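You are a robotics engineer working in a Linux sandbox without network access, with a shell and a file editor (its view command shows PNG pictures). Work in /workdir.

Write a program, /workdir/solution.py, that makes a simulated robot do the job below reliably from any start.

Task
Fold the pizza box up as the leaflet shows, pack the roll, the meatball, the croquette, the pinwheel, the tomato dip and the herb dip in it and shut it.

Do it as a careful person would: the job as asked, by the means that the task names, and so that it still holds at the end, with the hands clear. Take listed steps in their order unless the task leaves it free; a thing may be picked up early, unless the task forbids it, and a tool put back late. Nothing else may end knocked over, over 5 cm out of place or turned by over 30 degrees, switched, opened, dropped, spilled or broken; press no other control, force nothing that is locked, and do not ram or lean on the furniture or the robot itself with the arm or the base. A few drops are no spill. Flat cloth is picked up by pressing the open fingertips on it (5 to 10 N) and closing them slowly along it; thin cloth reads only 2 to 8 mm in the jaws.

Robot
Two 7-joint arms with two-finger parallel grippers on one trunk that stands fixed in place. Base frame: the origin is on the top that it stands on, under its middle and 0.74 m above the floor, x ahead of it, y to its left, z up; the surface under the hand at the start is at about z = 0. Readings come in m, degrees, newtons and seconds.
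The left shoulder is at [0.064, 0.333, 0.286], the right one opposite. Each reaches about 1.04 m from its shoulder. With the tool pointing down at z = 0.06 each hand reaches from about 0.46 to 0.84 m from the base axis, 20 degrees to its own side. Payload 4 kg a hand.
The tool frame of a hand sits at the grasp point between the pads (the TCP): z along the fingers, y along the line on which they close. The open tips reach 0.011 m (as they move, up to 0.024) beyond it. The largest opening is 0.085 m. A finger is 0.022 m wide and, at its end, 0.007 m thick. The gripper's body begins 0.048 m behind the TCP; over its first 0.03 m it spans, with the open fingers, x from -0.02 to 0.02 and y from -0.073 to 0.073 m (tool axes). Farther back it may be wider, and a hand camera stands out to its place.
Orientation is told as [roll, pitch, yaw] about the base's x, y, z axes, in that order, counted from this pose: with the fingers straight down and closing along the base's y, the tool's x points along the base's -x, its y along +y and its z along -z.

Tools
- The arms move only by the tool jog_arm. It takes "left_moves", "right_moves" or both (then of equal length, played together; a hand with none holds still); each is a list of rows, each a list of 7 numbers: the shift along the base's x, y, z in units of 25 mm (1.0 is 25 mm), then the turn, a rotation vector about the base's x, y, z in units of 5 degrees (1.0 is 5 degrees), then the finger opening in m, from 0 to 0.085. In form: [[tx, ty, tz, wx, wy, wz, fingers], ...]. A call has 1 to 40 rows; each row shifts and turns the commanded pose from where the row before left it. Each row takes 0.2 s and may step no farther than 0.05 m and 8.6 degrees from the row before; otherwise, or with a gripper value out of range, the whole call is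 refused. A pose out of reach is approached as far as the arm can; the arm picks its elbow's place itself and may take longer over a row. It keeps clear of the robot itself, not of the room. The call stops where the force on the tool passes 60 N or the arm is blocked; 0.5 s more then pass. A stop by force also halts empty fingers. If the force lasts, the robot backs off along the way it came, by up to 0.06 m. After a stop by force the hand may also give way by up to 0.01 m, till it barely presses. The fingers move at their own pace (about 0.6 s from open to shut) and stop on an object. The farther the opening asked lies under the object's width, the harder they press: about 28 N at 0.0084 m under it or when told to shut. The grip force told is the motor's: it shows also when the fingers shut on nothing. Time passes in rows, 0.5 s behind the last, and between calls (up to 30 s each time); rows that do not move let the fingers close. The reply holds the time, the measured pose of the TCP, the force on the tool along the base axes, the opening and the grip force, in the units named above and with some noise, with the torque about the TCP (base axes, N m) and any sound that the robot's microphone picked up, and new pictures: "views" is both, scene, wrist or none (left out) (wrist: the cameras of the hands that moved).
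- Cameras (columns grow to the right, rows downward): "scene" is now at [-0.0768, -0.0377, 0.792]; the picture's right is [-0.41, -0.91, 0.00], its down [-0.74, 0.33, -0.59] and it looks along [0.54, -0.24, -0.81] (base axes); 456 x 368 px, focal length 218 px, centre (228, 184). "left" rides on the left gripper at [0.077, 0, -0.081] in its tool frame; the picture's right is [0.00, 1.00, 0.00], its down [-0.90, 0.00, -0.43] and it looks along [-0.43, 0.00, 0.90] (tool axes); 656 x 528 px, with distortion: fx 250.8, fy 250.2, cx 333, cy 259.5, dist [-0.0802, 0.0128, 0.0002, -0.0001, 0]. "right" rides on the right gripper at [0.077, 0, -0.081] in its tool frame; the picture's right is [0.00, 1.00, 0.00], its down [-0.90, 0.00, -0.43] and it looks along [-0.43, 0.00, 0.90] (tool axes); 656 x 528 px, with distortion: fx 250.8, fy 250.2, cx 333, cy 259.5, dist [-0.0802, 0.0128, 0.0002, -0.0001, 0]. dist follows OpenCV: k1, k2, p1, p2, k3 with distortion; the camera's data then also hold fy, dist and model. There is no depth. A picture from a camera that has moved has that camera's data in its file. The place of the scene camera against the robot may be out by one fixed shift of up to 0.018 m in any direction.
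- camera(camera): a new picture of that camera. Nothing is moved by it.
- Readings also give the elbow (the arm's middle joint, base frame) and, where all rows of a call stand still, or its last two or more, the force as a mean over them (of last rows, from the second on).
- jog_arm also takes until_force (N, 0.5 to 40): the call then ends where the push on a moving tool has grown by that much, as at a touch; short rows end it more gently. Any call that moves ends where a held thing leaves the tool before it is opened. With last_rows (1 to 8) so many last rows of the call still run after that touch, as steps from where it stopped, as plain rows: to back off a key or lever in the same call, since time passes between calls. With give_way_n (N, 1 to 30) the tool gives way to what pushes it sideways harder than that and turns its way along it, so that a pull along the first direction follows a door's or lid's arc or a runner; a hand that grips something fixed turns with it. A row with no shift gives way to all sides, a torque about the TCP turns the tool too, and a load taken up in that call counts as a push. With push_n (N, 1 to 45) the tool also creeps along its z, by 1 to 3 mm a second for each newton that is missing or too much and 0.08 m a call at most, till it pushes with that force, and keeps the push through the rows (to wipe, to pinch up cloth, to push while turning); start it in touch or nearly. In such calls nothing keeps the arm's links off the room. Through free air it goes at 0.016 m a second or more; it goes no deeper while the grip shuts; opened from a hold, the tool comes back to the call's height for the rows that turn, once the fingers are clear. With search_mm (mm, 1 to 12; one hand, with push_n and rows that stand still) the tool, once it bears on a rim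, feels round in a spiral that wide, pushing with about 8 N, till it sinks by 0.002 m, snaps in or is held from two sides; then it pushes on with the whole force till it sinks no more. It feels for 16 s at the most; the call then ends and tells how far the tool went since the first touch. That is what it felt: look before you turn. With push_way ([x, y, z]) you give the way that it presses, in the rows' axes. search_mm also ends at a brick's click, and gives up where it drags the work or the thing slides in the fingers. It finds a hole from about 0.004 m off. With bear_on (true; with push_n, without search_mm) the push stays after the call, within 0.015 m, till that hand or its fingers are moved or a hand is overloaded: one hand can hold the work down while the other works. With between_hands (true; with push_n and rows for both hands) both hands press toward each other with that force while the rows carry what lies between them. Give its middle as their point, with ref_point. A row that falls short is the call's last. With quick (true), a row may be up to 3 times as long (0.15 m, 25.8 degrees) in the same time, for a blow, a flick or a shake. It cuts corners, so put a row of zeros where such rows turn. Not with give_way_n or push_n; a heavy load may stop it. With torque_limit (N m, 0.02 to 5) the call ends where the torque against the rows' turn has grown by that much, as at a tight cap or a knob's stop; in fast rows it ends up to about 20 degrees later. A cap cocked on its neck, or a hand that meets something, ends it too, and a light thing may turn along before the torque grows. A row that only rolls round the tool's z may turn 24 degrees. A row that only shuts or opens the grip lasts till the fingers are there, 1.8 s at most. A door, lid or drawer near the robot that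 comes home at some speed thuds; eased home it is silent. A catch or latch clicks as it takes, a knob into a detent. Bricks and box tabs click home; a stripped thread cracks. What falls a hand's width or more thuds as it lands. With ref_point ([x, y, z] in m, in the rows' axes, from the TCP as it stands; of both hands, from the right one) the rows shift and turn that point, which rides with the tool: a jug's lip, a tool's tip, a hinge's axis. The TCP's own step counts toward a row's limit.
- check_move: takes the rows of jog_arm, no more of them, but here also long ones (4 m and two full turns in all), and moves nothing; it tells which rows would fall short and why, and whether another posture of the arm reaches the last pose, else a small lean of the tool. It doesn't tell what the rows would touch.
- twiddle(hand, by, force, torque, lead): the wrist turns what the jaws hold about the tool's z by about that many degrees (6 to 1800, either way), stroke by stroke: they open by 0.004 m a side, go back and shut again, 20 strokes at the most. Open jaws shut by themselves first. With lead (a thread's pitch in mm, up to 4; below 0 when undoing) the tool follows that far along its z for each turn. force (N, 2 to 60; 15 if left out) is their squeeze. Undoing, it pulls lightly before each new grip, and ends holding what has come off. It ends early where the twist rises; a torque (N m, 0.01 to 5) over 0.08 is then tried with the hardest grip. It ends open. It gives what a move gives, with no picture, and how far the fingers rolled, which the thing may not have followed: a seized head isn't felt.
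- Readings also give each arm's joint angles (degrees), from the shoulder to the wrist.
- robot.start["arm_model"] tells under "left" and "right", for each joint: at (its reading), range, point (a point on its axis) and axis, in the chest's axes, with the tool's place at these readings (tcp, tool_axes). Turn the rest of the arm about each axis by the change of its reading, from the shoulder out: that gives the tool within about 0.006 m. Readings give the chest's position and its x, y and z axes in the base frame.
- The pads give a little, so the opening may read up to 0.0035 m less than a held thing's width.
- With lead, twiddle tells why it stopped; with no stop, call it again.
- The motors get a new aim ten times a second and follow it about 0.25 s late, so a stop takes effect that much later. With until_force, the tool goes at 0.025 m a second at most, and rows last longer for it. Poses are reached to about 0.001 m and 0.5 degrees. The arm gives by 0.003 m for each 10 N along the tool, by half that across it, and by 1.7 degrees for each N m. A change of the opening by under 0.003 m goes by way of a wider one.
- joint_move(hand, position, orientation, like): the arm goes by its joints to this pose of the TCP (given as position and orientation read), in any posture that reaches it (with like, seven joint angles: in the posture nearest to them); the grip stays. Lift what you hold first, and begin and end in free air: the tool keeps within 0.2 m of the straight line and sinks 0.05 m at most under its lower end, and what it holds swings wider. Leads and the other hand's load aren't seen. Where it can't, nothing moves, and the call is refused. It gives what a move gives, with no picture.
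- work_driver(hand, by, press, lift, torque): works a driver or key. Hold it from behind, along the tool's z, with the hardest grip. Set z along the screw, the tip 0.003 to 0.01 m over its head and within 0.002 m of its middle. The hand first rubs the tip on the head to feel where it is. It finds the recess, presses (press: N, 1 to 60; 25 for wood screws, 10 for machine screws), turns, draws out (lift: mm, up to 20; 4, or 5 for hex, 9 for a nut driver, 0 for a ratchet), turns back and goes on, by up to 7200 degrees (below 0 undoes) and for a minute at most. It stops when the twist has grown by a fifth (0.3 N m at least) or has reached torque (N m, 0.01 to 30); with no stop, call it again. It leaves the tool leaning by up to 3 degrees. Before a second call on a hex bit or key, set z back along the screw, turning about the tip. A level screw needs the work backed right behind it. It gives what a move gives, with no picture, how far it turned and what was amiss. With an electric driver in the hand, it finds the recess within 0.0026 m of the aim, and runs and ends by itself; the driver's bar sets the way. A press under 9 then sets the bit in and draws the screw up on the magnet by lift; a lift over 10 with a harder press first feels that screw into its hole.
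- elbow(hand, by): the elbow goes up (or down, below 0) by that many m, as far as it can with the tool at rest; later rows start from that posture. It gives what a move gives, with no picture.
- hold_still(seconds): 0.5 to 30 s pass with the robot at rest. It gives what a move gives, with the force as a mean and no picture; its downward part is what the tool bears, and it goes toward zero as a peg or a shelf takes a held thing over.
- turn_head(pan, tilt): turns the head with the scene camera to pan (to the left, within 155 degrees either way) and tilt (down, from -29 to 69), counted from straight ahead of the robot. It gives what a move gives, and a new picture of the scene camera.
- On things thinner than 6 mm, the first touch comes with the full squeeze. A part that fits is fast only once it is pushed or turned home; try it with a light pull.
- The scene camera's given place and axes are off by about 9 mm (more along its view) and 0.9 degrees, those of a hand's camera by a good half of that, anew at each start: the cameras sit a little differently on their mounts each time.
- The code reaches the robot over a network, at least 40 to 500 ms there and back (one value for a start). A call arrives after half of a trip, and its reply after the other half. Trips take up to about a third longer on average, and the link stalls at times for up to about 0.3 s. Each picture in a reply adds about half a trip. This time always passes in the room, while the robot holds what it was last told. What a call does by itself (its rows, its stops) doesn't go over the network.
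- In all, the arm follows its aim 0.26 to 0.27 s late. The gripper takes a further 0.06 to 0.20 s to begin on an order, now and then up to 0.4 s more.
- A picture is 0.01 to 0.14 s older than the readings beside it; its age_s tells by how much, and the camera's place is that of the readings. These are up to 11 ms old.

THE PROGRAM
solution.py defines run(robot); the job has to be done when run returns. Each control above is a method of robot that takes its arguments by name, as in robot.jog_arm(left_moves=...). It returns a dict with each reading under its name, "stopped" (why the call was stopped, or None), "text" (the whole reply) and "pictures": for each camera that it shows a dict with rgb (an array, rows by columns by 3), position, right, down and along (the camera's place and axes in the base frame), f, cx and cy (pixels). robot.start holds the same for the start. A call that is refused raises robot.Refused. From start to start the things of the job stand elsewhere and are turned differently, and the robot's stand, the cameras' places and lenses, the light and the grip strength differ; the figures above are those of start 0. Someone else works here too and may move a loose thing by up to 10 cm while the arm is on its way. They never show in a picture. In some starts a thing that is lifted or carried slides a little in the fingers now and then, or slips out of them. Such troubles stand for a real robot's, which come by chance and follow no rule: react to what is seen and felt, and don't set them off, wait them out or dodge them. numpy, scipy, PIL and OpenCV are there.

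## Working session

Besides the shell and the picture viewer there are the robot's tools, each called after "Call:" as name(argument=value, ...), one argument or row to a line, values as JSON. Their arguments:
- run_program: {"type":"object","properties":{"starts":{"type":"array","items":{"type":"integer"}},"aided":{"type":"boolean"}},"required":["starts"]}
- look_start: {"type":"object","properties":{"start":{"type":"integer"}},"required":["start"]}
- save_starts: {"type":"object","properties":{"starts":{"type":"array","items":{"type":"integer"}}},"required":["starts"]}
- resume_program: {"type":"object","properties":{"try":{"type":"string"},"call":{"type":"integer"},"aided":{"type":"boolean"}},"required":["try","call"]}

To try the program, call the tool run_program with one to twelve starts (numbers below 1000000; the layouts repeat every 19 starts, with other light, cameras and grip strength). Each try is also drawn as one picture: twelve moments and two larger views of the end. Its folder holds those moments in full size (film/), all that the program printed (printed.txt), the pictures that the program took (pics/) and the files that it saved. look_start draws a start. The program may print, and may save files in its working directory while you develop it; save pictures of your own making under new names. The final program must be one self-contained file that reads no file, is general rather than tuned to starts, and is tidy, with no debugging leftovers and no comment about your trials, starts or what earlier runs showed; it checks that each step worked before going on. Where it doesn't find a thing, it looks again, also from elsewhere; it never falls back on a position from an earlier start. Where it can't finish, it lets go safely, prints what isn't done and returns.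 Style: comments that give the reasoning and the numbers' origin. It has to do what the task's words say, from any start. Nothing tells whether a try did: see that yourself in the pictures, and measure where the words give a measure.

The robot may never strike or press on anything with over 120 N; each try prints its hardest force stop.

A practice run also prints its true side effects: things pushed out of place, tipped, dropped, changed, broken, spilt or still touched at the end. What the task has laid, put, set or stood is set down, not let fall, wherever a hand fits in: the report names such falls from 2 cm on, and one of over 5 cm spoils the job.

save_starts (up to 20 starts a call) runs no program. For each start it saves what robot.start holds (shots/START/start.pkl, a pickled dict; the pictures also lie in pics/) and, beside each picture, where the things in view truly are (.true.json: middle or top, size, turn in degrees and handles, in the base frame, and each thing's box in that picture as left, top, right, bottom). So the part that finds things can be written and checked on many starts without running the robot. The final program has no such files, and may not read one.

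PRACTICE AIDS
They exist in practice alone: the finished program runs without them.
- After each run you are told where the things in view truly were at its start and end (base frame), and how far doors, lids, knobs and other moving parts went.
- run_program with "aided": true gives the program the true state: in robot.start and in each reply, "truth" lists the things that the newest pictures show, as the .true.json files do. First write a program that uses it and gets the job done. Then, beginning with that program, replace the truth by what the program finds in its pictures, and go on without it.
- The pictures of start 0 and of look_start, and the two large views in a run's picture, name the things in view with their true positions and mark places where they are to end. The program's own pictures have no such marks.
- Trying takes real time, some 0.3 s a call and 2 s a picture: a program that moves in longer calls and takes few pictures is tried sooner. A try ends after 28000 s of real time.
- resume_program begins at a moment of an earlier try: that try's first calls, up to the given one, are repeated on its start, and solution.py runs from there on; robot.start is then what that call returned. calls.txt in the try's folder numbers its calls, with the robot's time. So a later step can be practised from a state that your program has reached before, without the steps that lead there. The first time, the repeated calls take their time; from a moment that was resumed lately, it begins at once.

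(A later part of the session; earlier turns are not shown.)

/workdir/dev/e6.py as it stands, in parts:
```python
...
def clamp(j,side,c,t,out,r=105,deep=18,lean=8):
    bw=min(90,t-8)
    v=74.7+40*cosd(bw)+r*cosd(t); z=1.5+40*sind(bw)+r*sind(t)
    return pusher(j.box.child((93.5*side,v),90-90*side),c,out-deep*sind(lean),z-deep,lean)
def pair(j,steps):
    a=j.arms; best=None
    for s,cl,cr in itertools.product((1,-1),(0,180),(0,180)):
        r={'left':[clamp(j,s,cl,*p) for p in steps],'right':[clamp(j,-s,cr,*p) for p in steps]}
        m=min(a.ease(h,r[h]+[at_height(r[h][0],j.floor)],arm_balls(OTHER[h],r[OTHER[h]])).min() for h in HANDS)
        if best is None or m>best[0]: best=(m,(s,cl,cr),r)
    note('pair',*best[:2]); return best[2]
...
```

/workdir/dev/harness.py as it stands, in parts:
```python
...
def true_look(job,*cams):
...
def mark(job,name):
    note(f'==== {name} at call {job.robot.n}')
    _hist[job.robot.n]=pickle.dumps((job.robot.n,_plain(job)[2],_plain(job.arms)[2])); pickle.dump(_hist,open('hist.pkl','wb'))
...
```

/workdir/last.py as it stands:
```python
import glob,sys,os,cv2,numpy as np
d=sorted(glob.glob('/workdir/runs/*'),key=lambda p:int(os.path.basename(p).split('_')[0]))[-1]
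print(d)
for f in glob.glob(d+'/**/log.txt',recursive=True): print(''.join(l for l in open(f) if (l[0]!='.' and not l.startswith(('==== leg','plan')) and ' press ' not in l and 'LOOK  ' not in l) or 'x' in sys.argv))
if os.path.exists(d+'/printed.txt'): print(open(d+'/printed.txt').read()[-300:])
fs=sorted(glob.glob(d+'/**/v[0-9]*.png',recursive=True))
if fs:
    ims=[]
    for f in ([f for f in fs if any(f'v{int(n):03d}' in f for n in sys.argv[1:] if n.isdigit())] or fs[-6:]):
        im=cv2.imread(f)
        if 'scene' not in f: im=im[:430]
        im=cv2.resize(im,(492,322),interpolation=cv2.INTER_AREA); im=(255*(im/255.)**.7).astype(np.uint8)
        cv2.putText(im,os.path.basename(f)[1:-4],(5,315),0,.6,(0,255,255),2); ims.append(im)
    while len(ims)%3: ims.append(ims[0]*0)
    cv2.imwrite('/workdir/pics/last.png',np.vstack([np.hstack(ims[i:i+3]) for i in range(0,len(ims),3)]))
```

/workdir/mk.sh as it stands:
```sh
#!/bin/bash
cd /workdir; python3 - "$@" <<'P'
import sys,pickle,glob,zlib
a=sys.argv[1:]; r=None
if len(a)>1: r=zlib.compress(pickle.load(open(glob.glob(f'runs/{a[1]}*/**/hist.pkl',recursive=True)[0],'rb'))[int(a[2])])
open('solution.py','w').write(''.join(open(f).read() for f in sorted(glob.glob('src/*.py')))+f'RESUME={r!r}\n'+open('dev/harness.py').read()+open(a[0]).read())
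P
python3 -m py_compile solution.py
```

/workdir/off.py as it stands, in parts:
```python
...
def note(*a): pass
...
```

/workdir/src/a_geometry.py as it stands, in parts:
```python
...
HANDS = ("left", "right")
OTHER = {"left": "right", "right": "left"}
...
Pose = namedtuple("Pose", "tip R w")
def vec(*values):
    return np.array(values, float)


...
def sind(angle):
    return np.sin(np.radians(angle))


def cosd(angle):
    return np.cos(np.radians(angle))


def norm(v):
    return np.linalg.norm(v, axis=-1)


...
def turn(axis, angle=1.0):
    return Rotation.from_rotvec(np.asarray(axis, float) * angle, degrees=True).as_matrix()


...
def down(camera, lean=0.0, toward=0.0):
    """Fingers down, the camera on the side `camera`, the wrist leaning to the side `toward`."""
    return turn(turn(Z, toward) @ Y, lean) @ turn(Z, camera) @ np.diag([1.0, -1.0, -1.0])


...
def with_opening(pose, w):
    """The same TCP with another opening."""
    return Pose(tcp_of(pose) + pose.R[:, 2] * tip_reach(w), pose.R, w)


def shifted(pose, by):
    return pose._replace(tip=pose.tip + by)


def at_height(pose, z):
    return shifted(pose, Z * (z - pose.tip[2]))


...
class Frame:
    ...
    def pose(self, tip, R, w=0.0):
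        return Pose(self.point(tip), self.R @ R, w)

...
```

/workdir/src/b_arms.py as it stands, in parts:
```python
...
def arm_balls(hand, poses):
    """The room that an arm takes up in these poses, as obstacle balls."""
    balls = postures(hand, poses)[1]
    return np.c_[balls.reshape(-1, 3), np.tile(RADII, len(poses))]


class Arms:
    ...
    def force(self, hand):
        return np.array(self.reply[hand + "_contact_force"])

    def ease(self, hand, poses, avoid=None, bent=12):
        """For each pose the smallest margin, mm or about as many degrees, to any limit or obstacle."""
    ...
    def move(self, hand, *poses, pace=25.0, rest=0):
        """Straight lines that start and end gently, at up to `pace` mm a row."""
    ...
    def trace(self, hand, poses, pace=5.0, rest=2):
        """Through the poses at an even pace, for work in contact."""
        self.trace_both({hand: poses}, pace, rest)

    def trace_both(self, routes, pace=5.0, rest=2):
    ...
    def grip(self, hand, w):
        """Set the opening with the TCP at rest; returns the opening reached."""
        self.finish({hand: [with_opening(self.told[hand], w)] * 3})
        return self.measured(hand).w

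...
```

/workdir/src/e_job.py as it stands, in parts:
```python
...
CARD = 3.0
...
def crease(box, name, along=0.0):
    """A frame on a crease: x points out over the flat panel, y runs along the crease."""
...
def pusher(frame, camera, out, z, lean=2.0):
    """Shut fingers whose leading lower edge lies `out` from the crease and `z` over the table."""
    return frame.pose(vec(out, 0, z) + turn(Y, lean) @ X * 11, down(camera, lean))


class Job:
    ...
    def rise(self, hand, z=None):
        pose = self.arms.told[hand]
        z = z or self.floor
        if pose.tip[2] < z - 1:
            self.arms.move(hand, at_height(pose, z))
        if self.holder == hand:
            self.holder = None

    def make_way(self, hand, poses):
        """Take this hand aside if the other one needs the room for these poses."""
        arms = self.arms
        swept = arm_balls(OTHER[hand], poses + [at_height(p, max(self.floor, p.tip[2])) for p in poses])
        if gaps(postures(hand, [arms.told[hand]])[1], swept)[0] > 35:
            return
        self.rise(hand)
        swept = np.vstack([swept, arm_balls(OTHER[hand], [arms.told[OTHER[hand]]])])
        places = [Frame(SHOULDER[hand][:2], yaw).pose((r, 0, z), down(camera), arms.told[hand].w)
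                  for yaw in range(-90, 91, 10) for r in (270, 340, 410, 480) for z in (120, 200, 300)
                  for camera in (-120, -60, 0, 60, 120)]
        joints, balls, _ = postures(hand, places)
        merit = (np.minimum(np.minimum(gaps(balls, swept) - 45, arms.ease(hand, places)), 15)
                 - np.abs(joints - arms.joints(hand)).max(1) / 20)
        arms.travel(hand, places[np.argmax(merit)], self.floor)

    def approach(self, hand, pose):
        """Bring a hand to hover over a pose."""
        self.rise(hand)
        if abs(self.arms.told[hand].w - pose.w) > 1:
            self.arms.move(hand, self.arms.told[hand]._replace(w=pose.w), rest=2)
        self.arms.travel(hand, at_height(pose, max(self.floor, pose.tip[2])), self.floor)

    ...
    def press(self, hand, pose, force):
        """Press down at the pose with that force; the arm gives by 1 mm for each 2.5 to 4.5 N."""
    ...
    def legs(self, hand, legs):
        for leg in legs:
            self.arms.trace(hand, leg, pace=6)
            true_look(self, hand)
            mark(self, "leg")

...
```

Call:
resume_program(
  try="043_start17",
  call=402,
  aided=true,
)

```text
start 17: the program ran to its end; ended at 791 s after 1 calls; force stops 0; side effects: none; picture: runs/046_start17/film.png
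truly, at the start (base frame, m): pizza box middle [0.24, -0.305, 0.002], turned 121.0 degrees; roll middle [0.348, -0.679, 0.019], turned -20.0 degrees; pizza box inside top [0.238, -0.306, 0.003], turned 121.0 degrees; meatball middle [0.367, -0.609, 0.019], turned -20.0 degrees; croquette middle [0.271, -0.658, 0.017], turned -20.0 degrees; pinwheel middle [0.29, -0.588, 0.014], turned -20.0 degrees; tomato dip middle [0.362, -0.007, 0.015], turned 10.0 degrees; herb dip middle [0.12, -0.059, 0.015], turned 151.0 degrees; baking tray middle [0.319, -0.633, 0.006], turned 75.0 degrees; pizza box leaflet middle [-0.071, -0.66, 0.133], turned 105.0 degrees; pizza box left lid wing middle [0.131, -0.495, 0.002], turned to 0.0 degrees (shut 90.0, open 0.0); pin wheel middle [0.3, 0.11, 0.006], turned -79.0 degrees; pizza box left back ear middle [0.217, -0.454, 0.002], turned to 0.0 degrees (shut 90.0, open 0.0); pizza box inner wall middle [0.363, -0.232, 0.002], turned to 0.0 degrees (shut 90.0, open 0.0); pin wheel middle [0.3, 0.2, 0.006], turned -90.0 degrees; pizza box wall top middle [0.343, -0.243, 0.002], turned to -0.0 degrees (shut 90.0, open 0.0)
truly, at the end (base frame, m): pizza box middle [0.283, -0.055, 0.002], turned -163.0 degrees; roll middle [0.348, -0.679, 0.019], turned -20.0 degrees; pizza box inside top [0.283, -0.057, 0.003], turned -163.0 degrees; meatball middle [0.367, -0.609, 0.019], turned -20.0 degrees; croquette middle [0.271, -0.658, 0.017], turned -20.0 degrees; pinwheel middle [0.29, -0.588, 0.014], turned -20.0 degrees; tomato dip middle [0.388, 0.119, 0.015], turned 10.0 degrees; herb dip middle [0.388, 0.21, 0.015], turned 151.0 degrees; pizza box lid flap middle [0.333, -0.218, 0.157], turned to 94.8 degrees (shut 90.0, open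 0.0); pizza box lid middle [0.326, -0.193, 0.09], turned to 11.2 degrees (shut 90.0, open 0.0); pizza box left lid wing middle [0.426, -0.159, 0.095], turned to 20.6 degrees (shut 90.0, open 0.0); pizza box right lid wing middle [0.224, -0.221, 0.095], turned to 25.6 degrees (shut 90.0, open 0.0); pizza box wall top middle [0.261, 0.015, 0.042], turned to 84.8 degrees (shut 90.0, open 0.0); pizza box inner wall middle [0.262, 0.011, 0.023], turned to 94.2 degrees (shut 90.0, open 0.0); pizza box front wall middle [0.26, 0.018, 0.022], turned to 89.3 degrees (shut 90.0, open 0.0); pizza box left front ear middle [0.33, 0.036, 0.022], turned to 89.5 degrees (shut 90.0, open 0.0)
truly, parts that move: pizza box left lid wing turns from 90 (shut) to 0 (open) degrees: 0 at the start, 0 to 20.6 on the way, 20.6 at the end; pizza box left back ear turns from 90 (shut) to 0 (open) degrees: 0 at the start, 0 to 86.9 on the way, 86.9 at the end; pizza box inner wall turns from 90 (shut) to 0 (open) degrees: 0 at the start, 0 to 94.2 on the way, 94.2 at the end; pizza box wall top turns from 90 (shut) to 0 (open) degrees: -0 at the start, -0 to 84.8 on the way, 84.8 at the end; pizza box front wall turns from 90 (shut) to 0 (open) degrees: 89.3 at the start, 89.3 to 89.3 on the way, 89.3 at the end; pizza box left front ear turns from 90 (shut) to 0 (open) degrees: 89.5 at the start, 89.5 to 89.5 on the way, 89.5 at the end; pizza box lid flap turns from 90 (shut) to 0 (open) degrees: 94.8 at the start, 94.8 to 94.8 on the way, 94.8 at the end; pizza box left side turns from 90 (shut) to 0 (open) degrees: 89.9 at the start, 89.9 to 89.9 on the way, 89.9 at the end
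```

```bash
cd /workdir && python3 last.py | cut -c1-200
```

```text
/workdir/runs/046_start17
EXC Failed('no free way for the left arm') ['main:727', 'carry_box:537', 'make_way:394', 'travel:338']
```

```bash
cd /workdir && sed -i 's/for z in (120, 200, 300)/for z in self.floor + vec(30, 110, 200)/' src/e_job.py && ./mk.sh dev/e6.py 043 402
```

```text
(no output)
```

Call:
resume_program(
  try="043_start17",
  call=402,
  aided=true,
)

```text
start 17: the program ran to its end; ended at 942 s after 63 calls; force stops 0; side effects: pb tray is still touched; pb roll is still touched; picture: runs/047_start17/film.png
truly, at the start (base frame, m): pizza box middle [0.24, -0.305, 0.002], turned 121.0 degrees; roll middle [0.348, -0.679, 0.019], turned -20.0 degrees; pizza box inside top [0.238, -0.306, 0.003], turned 121.0 degrees; meatball middle [0.367, -0.609, 0.019], turned -20.0 degrees; croquette middle [0.271, -0.658, 0.017], turned -20.0 degrees; pinwheel middle [0.29, -0.588, 0.014], turned -20.0 degrees; tomato dip middle [0.362, -0.007, 0.015], turned 10.0 degrees; herb dip middle [0.12, -0.059, 0.015], turned 151.0 degrees; baking tray middle [0.319, -0.633, 0.006], turned 75.0 degrees; pizza box leaflet middle [-0.071, -0.66, 0.133], turned 105.0 degrees; pizza box left lid wing middle [0.131, -0.495, 0.002], turned to 0.0 degrees (shut 90.0, open 0.0); pin wheel middle [0.3, 0.11, 0.006], turned -79.0 degrees; pizza box left back ear middle [0.217, -0.454, 0.002], turned to 0.0 degrees (shut 90.0, open 0.0); pizza box inner wall middle [0.363, -0.232, 0.002], turned to 0.0 degrees (shut 90.0, open 0.0); pin wheel middle [0.3, 0.2, 0.006], turned -90.0 degrees; pizza box wall top middle [0.343, -0.243, 0.002], turned to -0.0 degrees (shut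 90.0, open 0.0)
truly, at the end (base frame, m): pizza box middle [0.296, -0.064, 0.002], turned 154.0 degrees; roll middle [0.348, -0.678, 0.027], turned -19.0 degrees; pizza box inside top [0.295, -0.065, 0.003], turned 154.0 degrees; meatball middle [0.379, -0.604, 0.025], turned 36.0 degrees; croquette middle [0.281, -0.639, 0.021], turned -26.0 degrees; pinwheel middle [0.323, -0.57, 0.016], turned -21.0 degrees; tomato dip middle [0.282, -0.092, 0.018], turned -86.0 degrees; herb dip middle [0.308, -0.041, 0.018], turned 54.0 degrees; baking tray middle [0.33, -0.621, 0.01], turned 70.0 degrees; pin wheel middle [0.3, 0.2, 0.006], turned -90.0 degrees; pin wheel middle [0.3, 0.11, 0.006], turned -79.0 degrees; pizza box wall top middle [0.328, 0.002, 0.042], turned to 84.9 degrees (shut 90.0, open 0.0); pizza box front wall middle [0.329, 0.005, 0.022], turned to 89.3 degrees (shut 90.0, open 0.0); wheel spacer middle [0.325, 0.29, 0.005], turned -90.0 degrees; pizza box inner wall middle [0.326, -0.001, 0.023], turned to 94.0 degrees (shut 90.0, open 0.0); pin wheel middle [0.21, 0.2, 0.006], turned -68.0 degrees
truly, parts that move: pizza box left lid wing turns from 90 (shut) to 0 (open) degrees: 0 at the start, 0 to 115.7 on the way, 60.1 at the end; pizza box left back ear turns from 90 (shut) to 0 (open) degrees: 0 at the start, 0 to 86.9 on the way, 86.7 at the end; pizza box inner wall turns from 90 (shut) to 0 (open) degrees: 0 at the start, 0 to 95.4 on the way, 94 at the end; pizza box wall top turns from 90 (shut) to 0 (open) degrees: -0 at the start, -0 to 85.3 on the way, 84.9 at the end; pizza box front wall turns from 90 (shut) to 0 (open) degrees: 89.3 at the start, 89.3 to 89.4 on the way, 89.3 at the end; pizza box left front ear turns from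 90 (shut) to 0 (open) degrees: 89.5 at the start, 89.5 to 89.5 on the way, 89.5 at the end; pizza box lid flap turns from 90 (shut) to 0 (open) degrees: 94.8 at the start, 94.7 to 94.8 on the way, 94.7 at the end; pizza box left side turns from 90 (shut) to 0 (open) degrees: 89.9 at the start, 89.9 to 89.9 on the way, 89.9 at the end
```

```bash
cd /workdir && python3 last.py | cut -c1-200
```

```text
/workdir/runs/047_start17
#413 840s carry_box r[-43.5 -50.5  15.2] e[ 0.5 -0.2  0.2] w9.7 F[0.9 0.2 4.6] 
#416 LOOK FW=89 IW=94 LS=90 RBE=86 RS=89 WT=85 [287.7 -68.7] 154.9 
==== turned at call 416
pair 39.4 (1, 0, 0)
#424 LOOK BW=43 LBE=87 LLW=21 L=10 LF=95 RLW=26 [287.7 -68.8] 154.9 
#425 860s go l[124.7 158.  101.9] e[2.6 2.1 0.2] w0.2 F[5.3 0.6 0.8] r[-125.4  154.5  102.7] e[-3.6 -1.6  1. ] w0.0 F[-5.3  0.1  0.4] 
#427 LOOK BW=40 LLW=40 RLW=46 [285.1 -67.8] 155.6 
#428 862s go l[105.4 146.7 106.4] e[ 4.6  0.6 -0.7] w0.2 F[ 5.9 -0.3  0.9] r[-105.9  147.2  107.1] e[-3.  -1.2  0. ] w0.0 F[-5.1  0.8  1. ] 
#430 LOOK BW=38 LLW=89 RLW=83 [290.4 -63.9] 154.5 tilt1
#431 865s go l[ 98.9 145.4 110.8] e[ 4.7  0.6 -1.1] w0.2 F[ 6.7  0.9 -1.4] r[-99.7 142.1 112.6] e[-4.2 -1.4  0.8] w0.0 F[-6.6  1.5 -0.5] 
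#433 LOOK LLW=116 L=9 RLW=92 [296.6 -59.2] 155.1 tilt1
#436 LOOK BW=41 LLW=60 RLW=48 [294.9 -65.3] 153.9 
==== wings at call 438
#442 886s main l[  -3.3 -206.7    0.3] e[-0.8 -0.2  4.8] w48.3 F[0.6 0.2 2.6] 
tomato dip 48.3
[-0.9, 0.7, -1.1]
#446 898s main l[ 0.5 30.   3.3] e[ 0.5 -0.   4.3] w48.3 F[1.  0.2 2. ] 
#452 912s main l[  36.5 -287.8    0.1] e[-1.1  0.4  4.5] w47.4 F[ 0.4 -0.9  5. ] 
herb dip 47.4
[-0.4, 0.7, -0.6]
#456 924s main l[ -1.  -27.1   3.3] e[-1.  -1.1  4.2] w47.4 F[ 0.8 -2.6  6.3] 
#463 941s main r[-318.2  529.2    3.7] e[-0.5  1.4  2. ] w43.3 F[1.1 0.8 4.8] 
roll 43.3
#464 942s rise r[-319.1  528.8   12.4] e[  -1.4    1.  -177.6] w43.3 F[-0.6  0.5 -0.7]  stopped in row 4 (right hand): the held thing left the tool; the commanded pose is now the measured one
#465 REFUSED jog_arm row 1 steps farther than a row can; nothing moved
EXC Refused('row 1 steps farther than a row can; nothing moved') ['main:739', 'rise:376', 'move:274', 'finish:290', 'play:250', 'call:631', 'call:67', '_answer:53']
```

```bash
cd /workdir
cat dev/x.py - > dev/e6.py <<'E'
def main(j,a,L,R):
    T={'tomato dip':(388,119,49,0),'herb dip':(388,210,49,0),'roll':(348,-679,42,4),'meatball':(367,-609,35,4),'croquette':(271,-658,27,4),'pinwheel':(290,-588,43,4)}
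    for (n,(x,y,w,z)),(u,v) in zip(T.items(),((0,30),(0,-26),(-55,-28),(-55,32),(55,32),(55,-28))):
        h=L if 'dip' in n else R
        cs=(90,270) if 'dip' in n else (0,180)
        q=max((j.box.pose((u,v,CARD+5.5),down(c),0) for c in cs),key=lambda p:a.ease(h,[p,at_height(p,190)]).min())
        g=max((with_opening(Pose(vec(x,y,12.5),down(c),w),w+16) for c in (-20,160)),key=lambda p:a.ease(h,[p,at_height(p,190)]).min())
        j.make_way(OTHER[h],[q]); j.approach(h,g); a.move(h,g); note(n,a.grip(h,0)); q=at_height(q,a.told[h].tip[2]-z+CARD+.5); j.rise(h); note(j.robot.hold_still(seconds=1)[h+'_contact_force'])
        j.approach(h,q); a.move(h,q); a.grip(h,w+10); j.rise(h)
    j.relocate('scene'); mark(j,'packed')
    S=[(49,35),(50,5),(52,-9)]+[(t,-9) for t in (60,70,80,90,100,110,120,130,138,146,154,160)]+[(160,25)]
    P=pair(j,[(t,o,100,30) for t,o in S])
    for h in HANDS: j.make_way(OTHER[h],P[h][:1]); j.approach(h,P[h][0])
    def go(i,k,pace=6): a.trace_both({h:P[h][i:k] for h in HANDS},pace); true_look(j,'scene',L); mark(j,'leg')
    go(0,1,15); go(1,3); go(3,6); go(6,9); go(9,12); go(12,13); go(13,15); go(15,16)
    j.floor=130; j.rise(L); j.rise(R); j.relocate('scene'); mark(j,'tucked')
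E
./mk.sh dev/e6.py 047 438
```

```text
(no output)
```

Call:
resume_program(
  try="047_start17",
  call=438,
  aided=true,
)

```text
start 17: the program ran to its end; ended at 1089 s after 94 calls; force stops 0; side effects: dd wheel0 was pushed out of place; dd wheel1 was pushed out of place; picture: runs/048_start17/film.png
truly, at the start (base frame, m): pizza box middle [0.24, -0.305, 0.002], turned 121.0 degrees; roll middle [0.348, -0.679, 0.019], turned -20.0 degrees; pizza box inside top [0.238, -0.306, 0.003], turned 121.0 degrees; meatball middle [0.367, -0.609, 0.019], turned -20.0 degrees; croquette middle [0.271, -0.658, 0.017], turned -20.0 degrees; pinwheel middle [0.29, -0.588, 0.014], turned -20.0 degrees; tomato dip middle [0.362, -0.007, 0.015], turned 10.0 degrees; herb dip middle [0.12, -0.059, 0.015], turned 151.0 degrees; baking tray middle [0.319, -0.633, 0.006], turned 75.0 degrees; pizza box leaflet middle [-0.071, -0.66, 0.133], turned 105.0 degrees; pizza box left lid wing middle [0.131, -0.495, 0.002], turned to 0.0 degrees (shut 90.0, open 0.0); pin wheel middle [0.3, 0.11, 0.006], turned -79.0 degrees; pizza box left back ear middle [0.217, -0.454, 0.002], turned to 0.0 degrees (shut 90.0, open 0.0); pizza box inner wall middle [0.363, -0.232, 0.002], turned to 0.0 degrees (shut 90.0, open 0.0); pin wheel middle [0.3, 0.2, 0.006], turned -90.0 degrees; pizza box wall top middle [0.343, -0.243, 0.002], turned to -0.0 degrees (shut 90.0, open 0.0)
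truly, at the end (base frame, m): pizza box middle [0.384, 0.128, 0.002], turned 156.0 degrees; roll middle [0.454, 0.149, 0.018], turned 160.0 degrees; pizza box inside top [0.384, 0.127, 0.003], turned 156.0 degrees; meatball middle [0.423, 0.126, 0.018], turned -166.0 degrees; croquette middle [0.321, 0.12, 0.016], turned 155.0 degrees; pinwheel middle [0.344, 0.174, 0.013], turned 156.0 degrees; tomato dip middle [0.371, 0.101, 0.018], turned -84.0 degrees; herb dip middle [0.394, 0.155, 0.018], turned 57.0 degrees; pizza box right lid wing middle [0.224, 0.017, 0.071], turned to 54.0 degrees (shut 90.0, open 0.0); pizza box left lid wing middle [0.407, -0.064, 0.071], turned to 60.1 degrees (shut 90.0, open 0.0); pizza box lid flap middle [0.294, -0.073, 0.112], turned to 94.7 degrees (shut 90.0, open 0.0); pizza box lid middle [0.314, -0.028, 0.059], turned to 9.2 degrees (shut 90.0, open 0.0); pin wheel middle [0.21, 0.11, 0.006], turned -57.0 degrees; pizza box right back ear middle [0.286, 0.09, 0.022], turned to 85.7 degrees (shut 90.0, open 0.0); pizza box left back ear middle [0.421, 0.03, 0.021], turned to 86.7 degrees (shut 90.0, open 0.0); pin wheel middle [0.12, 0.11, 0.006], turned -35.0 degrees
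truly, parts that move: pizza box left lid wing turns from 90 (shut) to 0 (open) degrees: 0 at the start, 0 to 115.7 on the way, 60.1 at the end; pizza box left back ear turns from 90 (shut) to 0 (open) degrees: 0 at the start, 0 to 86.9 on the way, 86.7 at the end; pizza box inner wall turns from 90 (shut) to 0 (open) degrees: 0 at the start, 0 to 95.4 on the way, 94 at the end; pizza box wall top turns from 90 (shut) to 0 (open) degrees: -0 at the start, -0 to 85.3 on the way, 84.9 at the end; pizza box front wall turns from 90 (shut) to 0 (open) degrees: 89.3 at the start, 89.3 to 89.4 on the way, 89.3 at the end; pizza box left front ear turns from 90 (shut) to 0 (open) degrees: 89.5 at the start, 89.5 to 89.5 on the way, 89.5 at the end; pizza box lid flap turns from 90 (shut) to 0 (open) degrees: 94.8 at the start, 94.7 to 94.8 on the way, 94.7 at the end; pizza box left side turns from 90 (shut) to 0 (open) degrees: 89.9 at the start, 89.9 to 89.9 on the way, 89.9 at the end
```

```bash
cd /workdir && python3 last.py | cut -c1-200
```

```text
/workdir/runs/048_start17
tomato dip 48.7
[-0.1, -0.2, -1.6]
herb dip 47.9
[-0.4, 0.1, -0.6]
roll 41.6
[-0.6, 0.0, -0.2]
meatball 34.8
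[0.7, 0.5, -0.1]
croquette 27.4
[-0.1, -0.2, 0.5]
pinwheel 42.6
[0.1, 0.2, -1.0]
#499 LOOK FW=89 IW=94 LFE=90 L=9 LF=95 RBE=86 RLW=48 RS=89 WT=85 [295.  -65.2] 153.9 
==== packed at call 499
pair 14.6 (1, 0, 0)
#508 LOOK BW=41 LBE=87 LLW=60 LS=90 [294.9 -65.3] 153.9 
#509 1064s go l[102.5 165.7  73.1] e[11.3  0.7 -3.5] w0.1 F[18.6 -0.  -0.2] r[-99.7 162.5  78.3] e[-8.5 -2.6  1.7] w0.2 F[-18.2   0.4  -0.2] 
#511 LOOK BW=38 LLW=92 RLW=92 [291.9 -58.1] 156.6 tilt2
#512 1069s go l[102.4 104.4 102.9] e[11.2 -0.  -3.6] w0.1 F[17.   0.2 -1.8] r[-100.1  102.6  109. ] e[-8.9 -1.9  2.5] w0.2 F[-17.9  -0.1   0.5] 
#514 LOOK BW=36 L=3 [319.3  -9.2] 156.1 tilt10
#515 1073s go l[101.6  39.4 100.4] e[10.4 -1.1 -3.6] w0.1 F[18.6 -0.8 -1.6] r[-101.    40.6  105.5] e[-9.8  0.1  1.5] w0.2 F[-17.8  -0.2   0.2] 
#518 1076s go l[100.5  -0.9  75.6] e[ 9.3 -1.3 -1.3] w0.1 F[19.1  0.7  2. ] r[-102.     0.6   77.8] e[-10.8   0.2   0.9] w0.2 F[-19.    0.3   0.2] 
#520 LOOK BW=41 L=7 [368.1  85.1] 155.4 tilt1
#521 1078s go l[100.   -8.1  66.3] e[8.8 0.1 0.4] w0.1 F[19.3  1.7  3.9] r[-102.5   -8.6   67.1] e[-11.2  -0.4   1.2] w0.2 F[-18.9   0.2   0.9] 
#523 LOOK BW=29 LLW=94 L=17 RLW=91 [372.6 101.2] 155.9 tilt1
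#524 1081s go l[100.3 -19.8  41.7] e[ 9.1 -0.5 -2.5] w0.1 F[17.8 -0.5  2.2] r[-101.   -18.8   46.5] e[-9.8  0.4  2.3] w0.2 F[-17.1   1.5  -0.3] 
#526 LOOK BW=15 RLW=93 [385.2 127.2] 156.1 tilt3
#529 LOOK LLW=60 L=9 RLW=54 [383.6 126.7] 156.1 
==== tucked at call 532
```

```bash
cd /workdir && cat >> dev/x.py <<'E'
def corner(j,side,c,t,r,out,drop=0):
    bw=min(90,t-8)
    v=74.7+40*cosd(bw)+r*cosd(t)+1.5*sind(t); z=1.5+40*sind(bw)+r*sind(t)-1.5*cosd(t)-drop
    T=turn(vec(0,cosd(38),-sind(38)),11.5*side)
    across=T@X*side*85
    first=vec(side*(93.5+out)-across[0],v,z)
    return j.box.pose(first+across/2+T@Y*11,T@down(c),85)
E
cat dev/x.py - > dev/e6.py <<'E'
def main(j,a,L,R):
    hold=j.box.pose((30,-75+11*cosd(14),43+11*sind(14)),down(270,14,270))
    def A(c): return [corner(j,-1,c,*p) for p in ((38,150,26,10),(45,143,26,16),(60,143,26,18),(75,143,26,20),(90,120,26),(105,114,26),(120,108,26),(130,105,26))]+[corner(j,-1,c,t,105,o) for t,o in ((130,5),(130,-9),(138,-9),(146,-9),(154,-9),(163,-9),(163,6))]
    def B(c): return [clamp(j,1,c,t,o,105,24,7) for t,o in ((130,30),(130,5),(130,-6),(138,-6),(146,-6),(154,-6),(163,-6),(163,10))]
    c=max((90,270),key=lambda c:a.ease(R,A(c)).min()); PA=A(c); PB=B(0)
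    note(c,a.ease(R,PA[:8],arm_balls(L,[hold])),a.ease(L,[hold]+PB,arm_balls(R,PA[7:8])))
    j.make_way(R,[hold]); j.approach(L,hold); a.move(L,shifted(hold,4*Z)); j.press(L,hold,16); j.holder=L
    j.approach(R,PA[0]); a.move(R,PA[0]); j.legs(R,[PA[:5],PA[5:8]])
    a.move(L,shifted(hold,15*Z)); j.relocate('scene')
    a.move(L,j.box.pose((140,-90,75),down(315,8,330)),PB[0]); true_look(j,'scene',L); mark(j,'both')
    def go(i,k,pace=6): a.trace_both({R:PA[7:][i:k],L:PB[i:k]},pace); true_look(j,'scene',L); mark(j,'leg')
    go(1,3); go(3,4); go(4,5); go(5,6); go(6,7); go(7,8)
    j.floor=130; j.rise(L); j.rise(R); j.relocate('scene'); mark(j,'tucked')
E
./mk.sh dev/e6.py 048 499
```

```text
(no output)
```

Call:
resume_program(
  try="048_start17",
  call=499,
  aided=true,
)

```text
start 17: the program ran to its end; ended at 1115 s after 40 calls; force stops 0; side effects: none; picture: runs/049_start17/film.png
truly, at the start (base frame, m): pizza box middle [0.24, -0.305, 0.002], turned 121.0 degrees; roll middle [0.348, -0.679, 0.019], turned -20.0 degrees; pizza box inside top [0.238, -0.306, 0.003], turned 121.0 degrees; meatball middle [0.367, -0.609, 0.019], turned -20.0 degrees; croquette middle [0.271, -0.658, 0.017], turned -20.0 degrees; pinwheel middle [0.29, -0.588, 0.014], turned -20.0 degrees; tomato dip middle [0.362, -0.007, 0.015], turned 10.0 degrees; herb dip middle [0.12, -0.059, 0.015], turned 151.0 degrees; baking tray middle [0.319, -0.633, 0.006], turned 75.0 degrees; pizza box leaflet middle [-0.071, -0.66, 0.133], turned 105.0 degrees; pizza box left lid wing middle [0.131, -0.495, 0.002], turned to 0.0 degrees (shut 90.0, open 0.0); pin wheel middle [0.3, 0.11, 0.006], turned -79.0 degrees; pizza box left back ear middle [0.217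, -0.454, 0.002], turned to 0.0 degrees (shut 90.0, open 0.0); pizza box inner wall middle [0.363, -0.232, 0.002], turned to 0.0 degrees (shut 90.0, open 0.0); pin wheel middle [0.3, 0.2, 0.006], turned -90.0 degrees; pizza box wall top middle [0.343, -0.243, 0.002], turned to -0.0 degrees (shut 90.0, open 0.0)
truly, at the end (base frame, m): pizza box middle [0.302, -0.056, 0.002], turned 154.0 degrees; pinwheel middle [0.264, -0.008, 0.013], turned 154.0 degrees; pizza box left lid wing middle [0.385, -0.097, 0.052], turned to 87.1 degrees (shut 90.0, open 0.0); pizza box lid middle [0.299, -0.063, 0.065], turned to 70.1 degrees (shut 90.0, open 0.0); pizza box lid flap middle [0.33, 0.001, 0.073], turned to 94.5 degrees (shut 90.0, open 0.0); pizza box right lid wing middle [0.218, -0.016, 0.052], turned to 86.6 degrees (shut 90.0, open 0.0); pizza box left side middle [0.389, -0.098, 0.022], turned to 89.8 degrees (shut 90.0, open 0.0); pizza box wall top middle [0.335, 0.011, 0.042], turned to 85.0 degrees (shut 90.0, open 0.0); pizza box right side middle [0.215, -0.013, 0.022], turned to 89.2 degrees (shut 90.0, open 0.0); pizza box left back ear middle [0.337, -0.154, 0.021], turned to 90.0 degrees (shut 90.0, open 0.0); pizza box inner wall middle [0.333, 0.007, 0.023], turned to 93.9 degrees (shut 90.0, open 0.0); pizza box front wall middle [0.336, 0.013, 0.022], turned to 89.3 degrees (shut 90.0, open 0.0); pizza box back wall middle [0.269, -0.124, 0.022], turned to 90.6 degrees (shut 90.0, open 0.0); pizza box right back ear middle [0.204, -0.089, 0.022], turned to 90.0 degrees (shut 90.0, open 0.0); pin wheel middle [0.21, 0.11, 0.006], turned -57.0 degrees; pin wheel middle [0.12, 0.11, 0.006], turned -35.0 degrees
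truly, parts that move: pizza box left lid wing turns from 90 (shut) to 0 (open) degrees: 0 at the start, 0 to 100.1 on the way, 87.1 at the end; pizza box left back ear turns from 90 (shut) to 0 (open) degrees: 0 at the start, 0 to 90.1 on the way, 90 at the end; pizza box inner wall turns from 90 (shut) to 0 (open) degrees: 0 at the start, 0 to 94 on the way, 93.9 at the end; pizza box wall top turns from 90 (shut) to 0 (open) degrees: -0 at the start, -0 to 85 on the way, 85 at the end; pizza box right lid wing turns from 90 (shut) to 0 (open) degrees: 48.3 at the start, 48.2 to 98.9 on the way, 86.6 at the end; pizza box lid flap turns from 90 (shut) to 0 (open) degrees: 94.7 at the start, 94.5 to 94.7 on the way, 94.5 at the end; pizza box lid turns from 90 (shut) to 0 (open) degrees: 8.8 at the start, 8.8 to 70.1 on the way, 70.1 at the end; pizza box right back ear turns from 90 (shut) to 0 (open) degrees: 85.7 at the start, 85.7 to 90.1 on the way, 90 at the end
```

```bash
cd /workdir && python3 last.py | cut -c1-200
```

```text
/workdir/runs/049_start17
90 [22.9 31.3 48.7 42.2 36.6 33.4 31.7 31. ] [31.7 41.2 38.1 36.5 36.  33.  26.9 20.  18. ]
#511 LOOK FW=89 IW=94 LLW=60 L=16 LF=95 RS=89 WT=85 [295.4 -66. ] 153.8 
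#513 LOOK LS=90 L=39 [295.6 -66. ] 153.9 
#515 LOOK RLW=48 [295.6 -66. ] 153.9 
#518 LOOK BW=91 LBE=90 RBE=90 [295.7 -66. ] 153.9 
==== both at call 518
#519 1098s go l[102.    4.8  94.7] e[ 5.6 -2.2 -1.9] w0.3 F[12.3 -1.5  2.4] r[-49.9  12.7 117.4] e[-6.6 -0.9  1.3] w86.2 F[-12.    1.6   0.8] 
#521 LOOK LLW=98 L=37 RLW=99 [299.  -60.2] 153.9 
#522 1100s go l[101.6  -4.6  85. ] e[ 5.1 -1.  -1.4] w0.3 F[10.   1.1  1.6] r[-50.1   1.  107.1] e[-6.8 -1.9  1.1] w85.8 F[-11.    0.2   0.7] 
#524 LOOK L=45 [299.2 -58.6] 154.3 
#525 1102s go l[101.9 -12.4  74. ] e[ 5.4  0.2 -0.9] w0.3 F[7.2 1.4 1.2] r[-49.5  -6.6  95.6] e[-6.3 -0.3  1. ] w85.8 F[-10.   -0.5   1.2] 
#527 LOOK L=52 [299.  -58.6] 154.1 
#528 1105s go l[101.5 -20.9  61.9] e[ 5.  -1.  -0.3] w0.3 F[7.4 0.8 2.2] r[-49.5 -13.8  83.8] e[-6.3 -0.   1.8] w85.8 F[-8.4 -0.3 -0.2] 
#530 LOOK LLW=100 L=60 [299.8 -57. ] 153.9 
#531 1107s go l[102.3 -26.5  46. ] e[ 5.8 -0.6 -0.8] w0.3 F[6.2 1.3 2.3] r[-48.9 -20.6  68.6] e[-5.7 -0.6  1.7] w85.8 F[-7.2 -0.3 -0.4] 
#533 LOOK L=70 [300. -56.] 154.4 
#534 1110s go l[113.6 -26.   46.7] e[ 1.1 -0.1 -0.1] w0.3 F[-0.3 -0.   0.5] r[-58.9 -19.6  66.7] e[-0.7  0.5 -0.2] w85.1 F[0.3 0.6 2. ] 
#536 LOOK LLW=87 RLW=87 [301.6 -57.4] 153.9 
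==== tucked at call 539
```

```bash
cd /workdir && cp dev/e6.py dev/e8.py
cat dev/x.py - > dev/e6.py <<'E'
def main(j,a,L,R):
    h,o=R,L; fr=crease(j.box,'back wall')
    def T(c,t,r=132): return pusher(fr,c,-r*cosd(t)+1.5*sind(t),41.6+r*sind(t)+1.5*cosd(t),0)
    c=max((0,180),key=lambda c:a.ease(h,[T(c,25),T(c,0)]).min())
    j.make_way(o,[T(c,25)]); j.approach(h,T(c,25)); a.move(h,T(c,22))
    for leg in ([14],[10],[5],[0],[-2],[-4],[25]):
        a.trace(h,[T(c,t) for t in leg],pace=6); true_look(j,'scene',o); mark(j,'leg')
        if norm(a.force(h))>25: return
    for _ in range(2): j.robot.hold_still(seconds=30); s=true_look(j,'scene',o)[1]; note([(k[10:],v['now']) for k,v in s.items() if 'now' in v])
E
./mk.sh dev/e6.py 049 539
```

```text
(no output)
```

Call:
resume_program(
  try="049_start17",
  call=539,
  aided=true,
)

```text
start 17: the program ran to its end; ended at 1210 s after 31 calls; force stops 0; side effects: none; picture: runs/050_start17/film.png
truly, at the start (base frame, m): pizza box middle [0.24, -0.305, 0.002], turned 121.0 degrees; roll middle [0.348, -0.679, 0.019], turned -20.0 degrees; pizza box inside top [0.238, -0.306, 0.003], turned 121.0 degrees; meatball middle [0.367, -0.609, 0.019], turned -20.0 degrees; croquette middle [0.271, -0.658, 0.017], turned -20.0 degrees; pinwheel middle [0.29, -0.588, 0.014], turned -20.0 degrees; tomato dip middle [0.362, -0.007, 0.015], turned 10.0 degrees; herb dip middle [0.12, -0.059, 0.015], turned 151.0 degrees; baking tray middle [0.319, -0.633, 0.006], turned 75.0 degrees; pizza box leaflet middle [-0.071, -0.66, 0.133], turned 105.0 degrees; pizza box left lid wing middle [0.131, -0.495, 0.002], turned to 0.0 degrees (shut 90.0, open 0.0); pin wheel middle [0.3, 0.11, 0.006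], turned -79.0 degrees; pizza box left back ear middle [0.217, -0.454, 0.002], turned to 0.0 degrees (shut 90.0, open 0.0); pizza box inner wall middle [0.363, -0.232, 0.002], turned to 0.0 degrees (shut 90.0, open 0.0); pin wheel middle [0.3, 0.2, 0.006], turned -90.0 degrees; pizza box wall top middle [0.343, -0.243, 0.002], turned to -0.0 degrees (shut 90.0, open 0.0)
truly, at the end (base frame, m): pizza box middle [0.303, -0.055, 0.002], turned 154.0 degrees; pizza box inside top [0.302, -0.056, 0.003], turned 154.0 degrees; pizza box lid middle [0.301, -0.059, 0.038], turned to 92.1 degrees (shut 90.0, open 0.0); pizza box wall top middle [0.335, 0.011, 0.042], turned to 85.0 degrees (shut 90.0, open 0.0); pizza box inner wall middle [0.333, 0.008, 0.023], turned to 93.9 degrees (shut 90.0, open 0.0); pizza box lid flap middle [0.331, 0.003, 0.019], turned to 94.6 degrees (shut 90.0, open 0.0); pizza box front wall middle [0.336, 0.014, 0.022], turned to 89.3 degrees (shut 90.0, open 0.0); pizza box right lid wing middle [0.218, -0.017, 0.023], turned to 87.2 degrees (shut 90.0, open 0.0); pizza box left lid wing middle [0.385, -0.098, 0.023], turned to 87.2 degrees (shut 90.0, open 0.0); pizza box right side middle [0.216, -0.013, 0.022], turned to 89.3 degrees (shut 90.0, open 0.0); pizza box left side middle [0.39, -0.097, 0.022], turned to 89.8 degrees (shut 90.0, open 0.0); pizza box back wall middle [0.269, -0.124, 0.022], turned to 90.6 degrees (shut 90.0, open 0.0); pin wheel middle [0.3, 0.11, 0.006], turned -79.0 degrees; pin wheel middle [0.12, 0.11, 0.006], turned -35.0 degrees; pin wheel middle [0.21, 0.11, 0.006], turned -57.0 degrees; pin wheel middle [0.12, 0.2, 0.006], turned -46.0 degrees
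truly, parts that move: pizza box left lid wing turns from 90 (shut) to 0 (open) degrees: 0 at the start, 0 to 100.1 on the way, 87.2 at the end; pizza box left back ear turns from 90 (shut) to 0 (open) degrees: 0 at the start, 0 to 90.1 on the way, 90 at the end; pizza box inner wall turns from 90 (shut) to 0 (open) degrees: 0 at the start, 0 to 94 on the way, 93.9 at the end; pizza box wall top turns from 90 (shut) to 0 (open) degrees: -0 at the start, -0 to 85 on the way, 85 at the end; pizza box right side turns from 90 (shut) to 0 (open) degrees: 89.3 at the start, 89.2 to 89.3 on the way, 89.3 at the end; pizza box front wall turns from 90 (shut) to 0 (open) degrees: 89.3 at the start, 89.2 to 89.3 on the way, 89.3 at the end; pizza box right lid wing turns from 90 (shut) to 0 (open) degrees: 48.3 at the start, 48.2 to 98.9 on the way, 87.2 at the end; pizza box right back ear turns from 90 (shut) to 0 (open) degrees: 85.7 at the start, 85.7 to 90.1 on the way, 90.1 at the end
```

```bash
cd /workdir && python3 last.py | cut -c1-300
```

```text
/workdir/runs/050_start17
#546 LOOK FW=89 IW=94 LLW=87 L=74 LF=94 RLW=87 RS=89 WT=85 [301.6 -57.2] 153.8 
#547 1135s main r[  1.3 -43.8  71.3] e[1.3 0.2 5.3] w0.0 F[ 1.1  5.  12.4] 
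#549 LOOK L=77 [302.1 -56.6] 154.2 
#552 LOOK L=84 [302.1 -56.4] 154.3 
#553 1139s main r[  0.7 -45.   43.3] e[0.7 1.3 0.2] w0.0 F[0.1 0.5 2.7] 
#555 LOOK L=89 [302.1 -56.4] 154.3 
#556 1141s main r[  1.1 -45.6  39.2] e[1.1 0.7 0.7] w0.0 F[-0.5  1.   1.8] 
#558 LOOK L=91 [302.1 -56.4] 154.3 
#559 1143s main r[  1.  -45.7  37. ] e[1.  0.4 3.1] w0.0 F[ 0.2  1.6 10.6] 
[('lid', 92.1), ('wall top', 85.0), ('inner wall', 93.9), ('lid flap', 94.6), ('front wall', 89.3), ('right lid wing', 87.2), ('left lid wing', 87.2), ('right side', 89.3)]
[('lid', 92.1), ('wall top', 85.0), ('inner wall', 93.9), ('lid flap', 94.6), ('front wall', 89.3), ('right lid wing', 87.2), ('left lid wing', 87.2), ('right side', 89.3)]
```

```bash
cd /workdir
python3 - <<'P'
import pickle,glob,json
for f in sorted(glob.glob('/workdir/runs/043*/**/v3*.pkl',recursive=True)):
    d=pickle.load(open(f,'rb')); print(f[-14:-4],d['reply']['left_contact_force'][2],end='; ')
print(); print(d['cam'].keys())
for n in range(19):
    s=pickle.load(open(f'/workdir/shots/{n}/start.pkl','rb'))
    T={}
    for f in glob.glob(f'/workdir/shots/{n}/pics/*.true.json'): T.update({t['name']:t for t in json.load(open(f))['things']})
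    b=T['pizza box']; r=lambda v:[int(x*1000) for x in v]
    print(n,r(b['centre'][:2]),b['yaw'],r(b['foot_top_z']),r(s['left_position']),r(s['right_position']),[r(T[k]['centre'][:2]) for k in('tomato dip','herb dip','baking tray') if k in T])
P
```

```text
v384_right 24.1; v385_scene 24.1; v387_right 23.6; v389_right 24.7; v391_right 25.7; v394_right 3.6; v396_right 3.6; v398_scene 1.5; 
dict_keys(['position', 'right', 'down', 'along', 'f', 'cx', 'cy', 'age_s'])
0 [235, -250] 81.0 [0, 3] [372, -53, 323] [206, -781, 238] [[379, -23], [228, -30], [212, -542]]
1 [264, -312] 75.0 [0, 3] [538, -74, 290] [430, -643, 338] [[368, -29], [261, -94], [312, -630]]
2 [213, -285] 90.0 [0, 3] [376, -8, 252] [168, -662, 335] [[261, 13], [225, -75], [229, -556]]
3 [247, -353] 76.0 [0, 3] [543, -6, 337] [166, -662, 319] [[343, -105], [139, -47], [232, -584]]
4 [223, 418] 75.0 [0, 3] [64, 801, 291] [376, 6, 291] [[25, 167], [288, 133], [173, 652]]
5 [297, -373] 78.0 [0, 3] [375, -20, 252] [167, -662, 336] [[349, -169], [191, -171], [317, -624]]
6 [220, -276] 76.0 [0, 3] [539, -61, 291] [64, -801, 260] [[365, -117], [150, -23], [163, -587]]
7 [232, 353] -94.0 [0, 3] [406, 477, 272] [370, 65, 288] [[112, 140], [254, 128]]
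8 [193, 66] 74.0 [0, 3] [420, 186, 318] [507, -195, 245] [[186, 311], [231, 407], [193, -212]]
9 [255, -318] 62.0 [0, 3] [375, -29, 279] [64, -800, 257] [[289, -106], [277, -27], [193, -587]]
10 [220, -289] 84.0 [0, 3] [373, -48, 256] [168, -662, 336] [[302, -101], [119, -96], [221, -541]]
11 [195, -81] -107.0 [0, 3] [443, 123, 279] [458, -291, 323] [[204, -409], [278, -312], [178, 142]]
12 [216, 422] -86.0 [0, 3] [64, 802, 300] [370, 68, 321] [[65, 160], [161, 191], [148, 684]]
13 [336, -410] 98.0 [0, 3] [375, -26, 273] [64, -801, 237] [[304, -141], [24, -138], [200, -688]]
14 [275, 352] -95.0 [0, 3] [409, 504, 282] [375, 11, 251] [[79, 134], [253, 109]]
15 [230, -211] 74.0 [0, 3] [369, -72, 341] [410, -630, 296] [[170, 15], [327, -24], [269, -536]]
16 [230, 364] -92.0 [0, 3] [61, 676, 328] [370, 68, 313] [[89, 146], [365, 163], [129, 670]]
17 [240, -305] 121.0 [0, 3] [543, 0, 318] [209, -781, 268] [[362, -7], [120, -59], [319, -633]]
18 [215, -147] -71.0 [0, 3] [449, 96, 263] [452, -301, 272] [[295, -363], [192, -420]]
```

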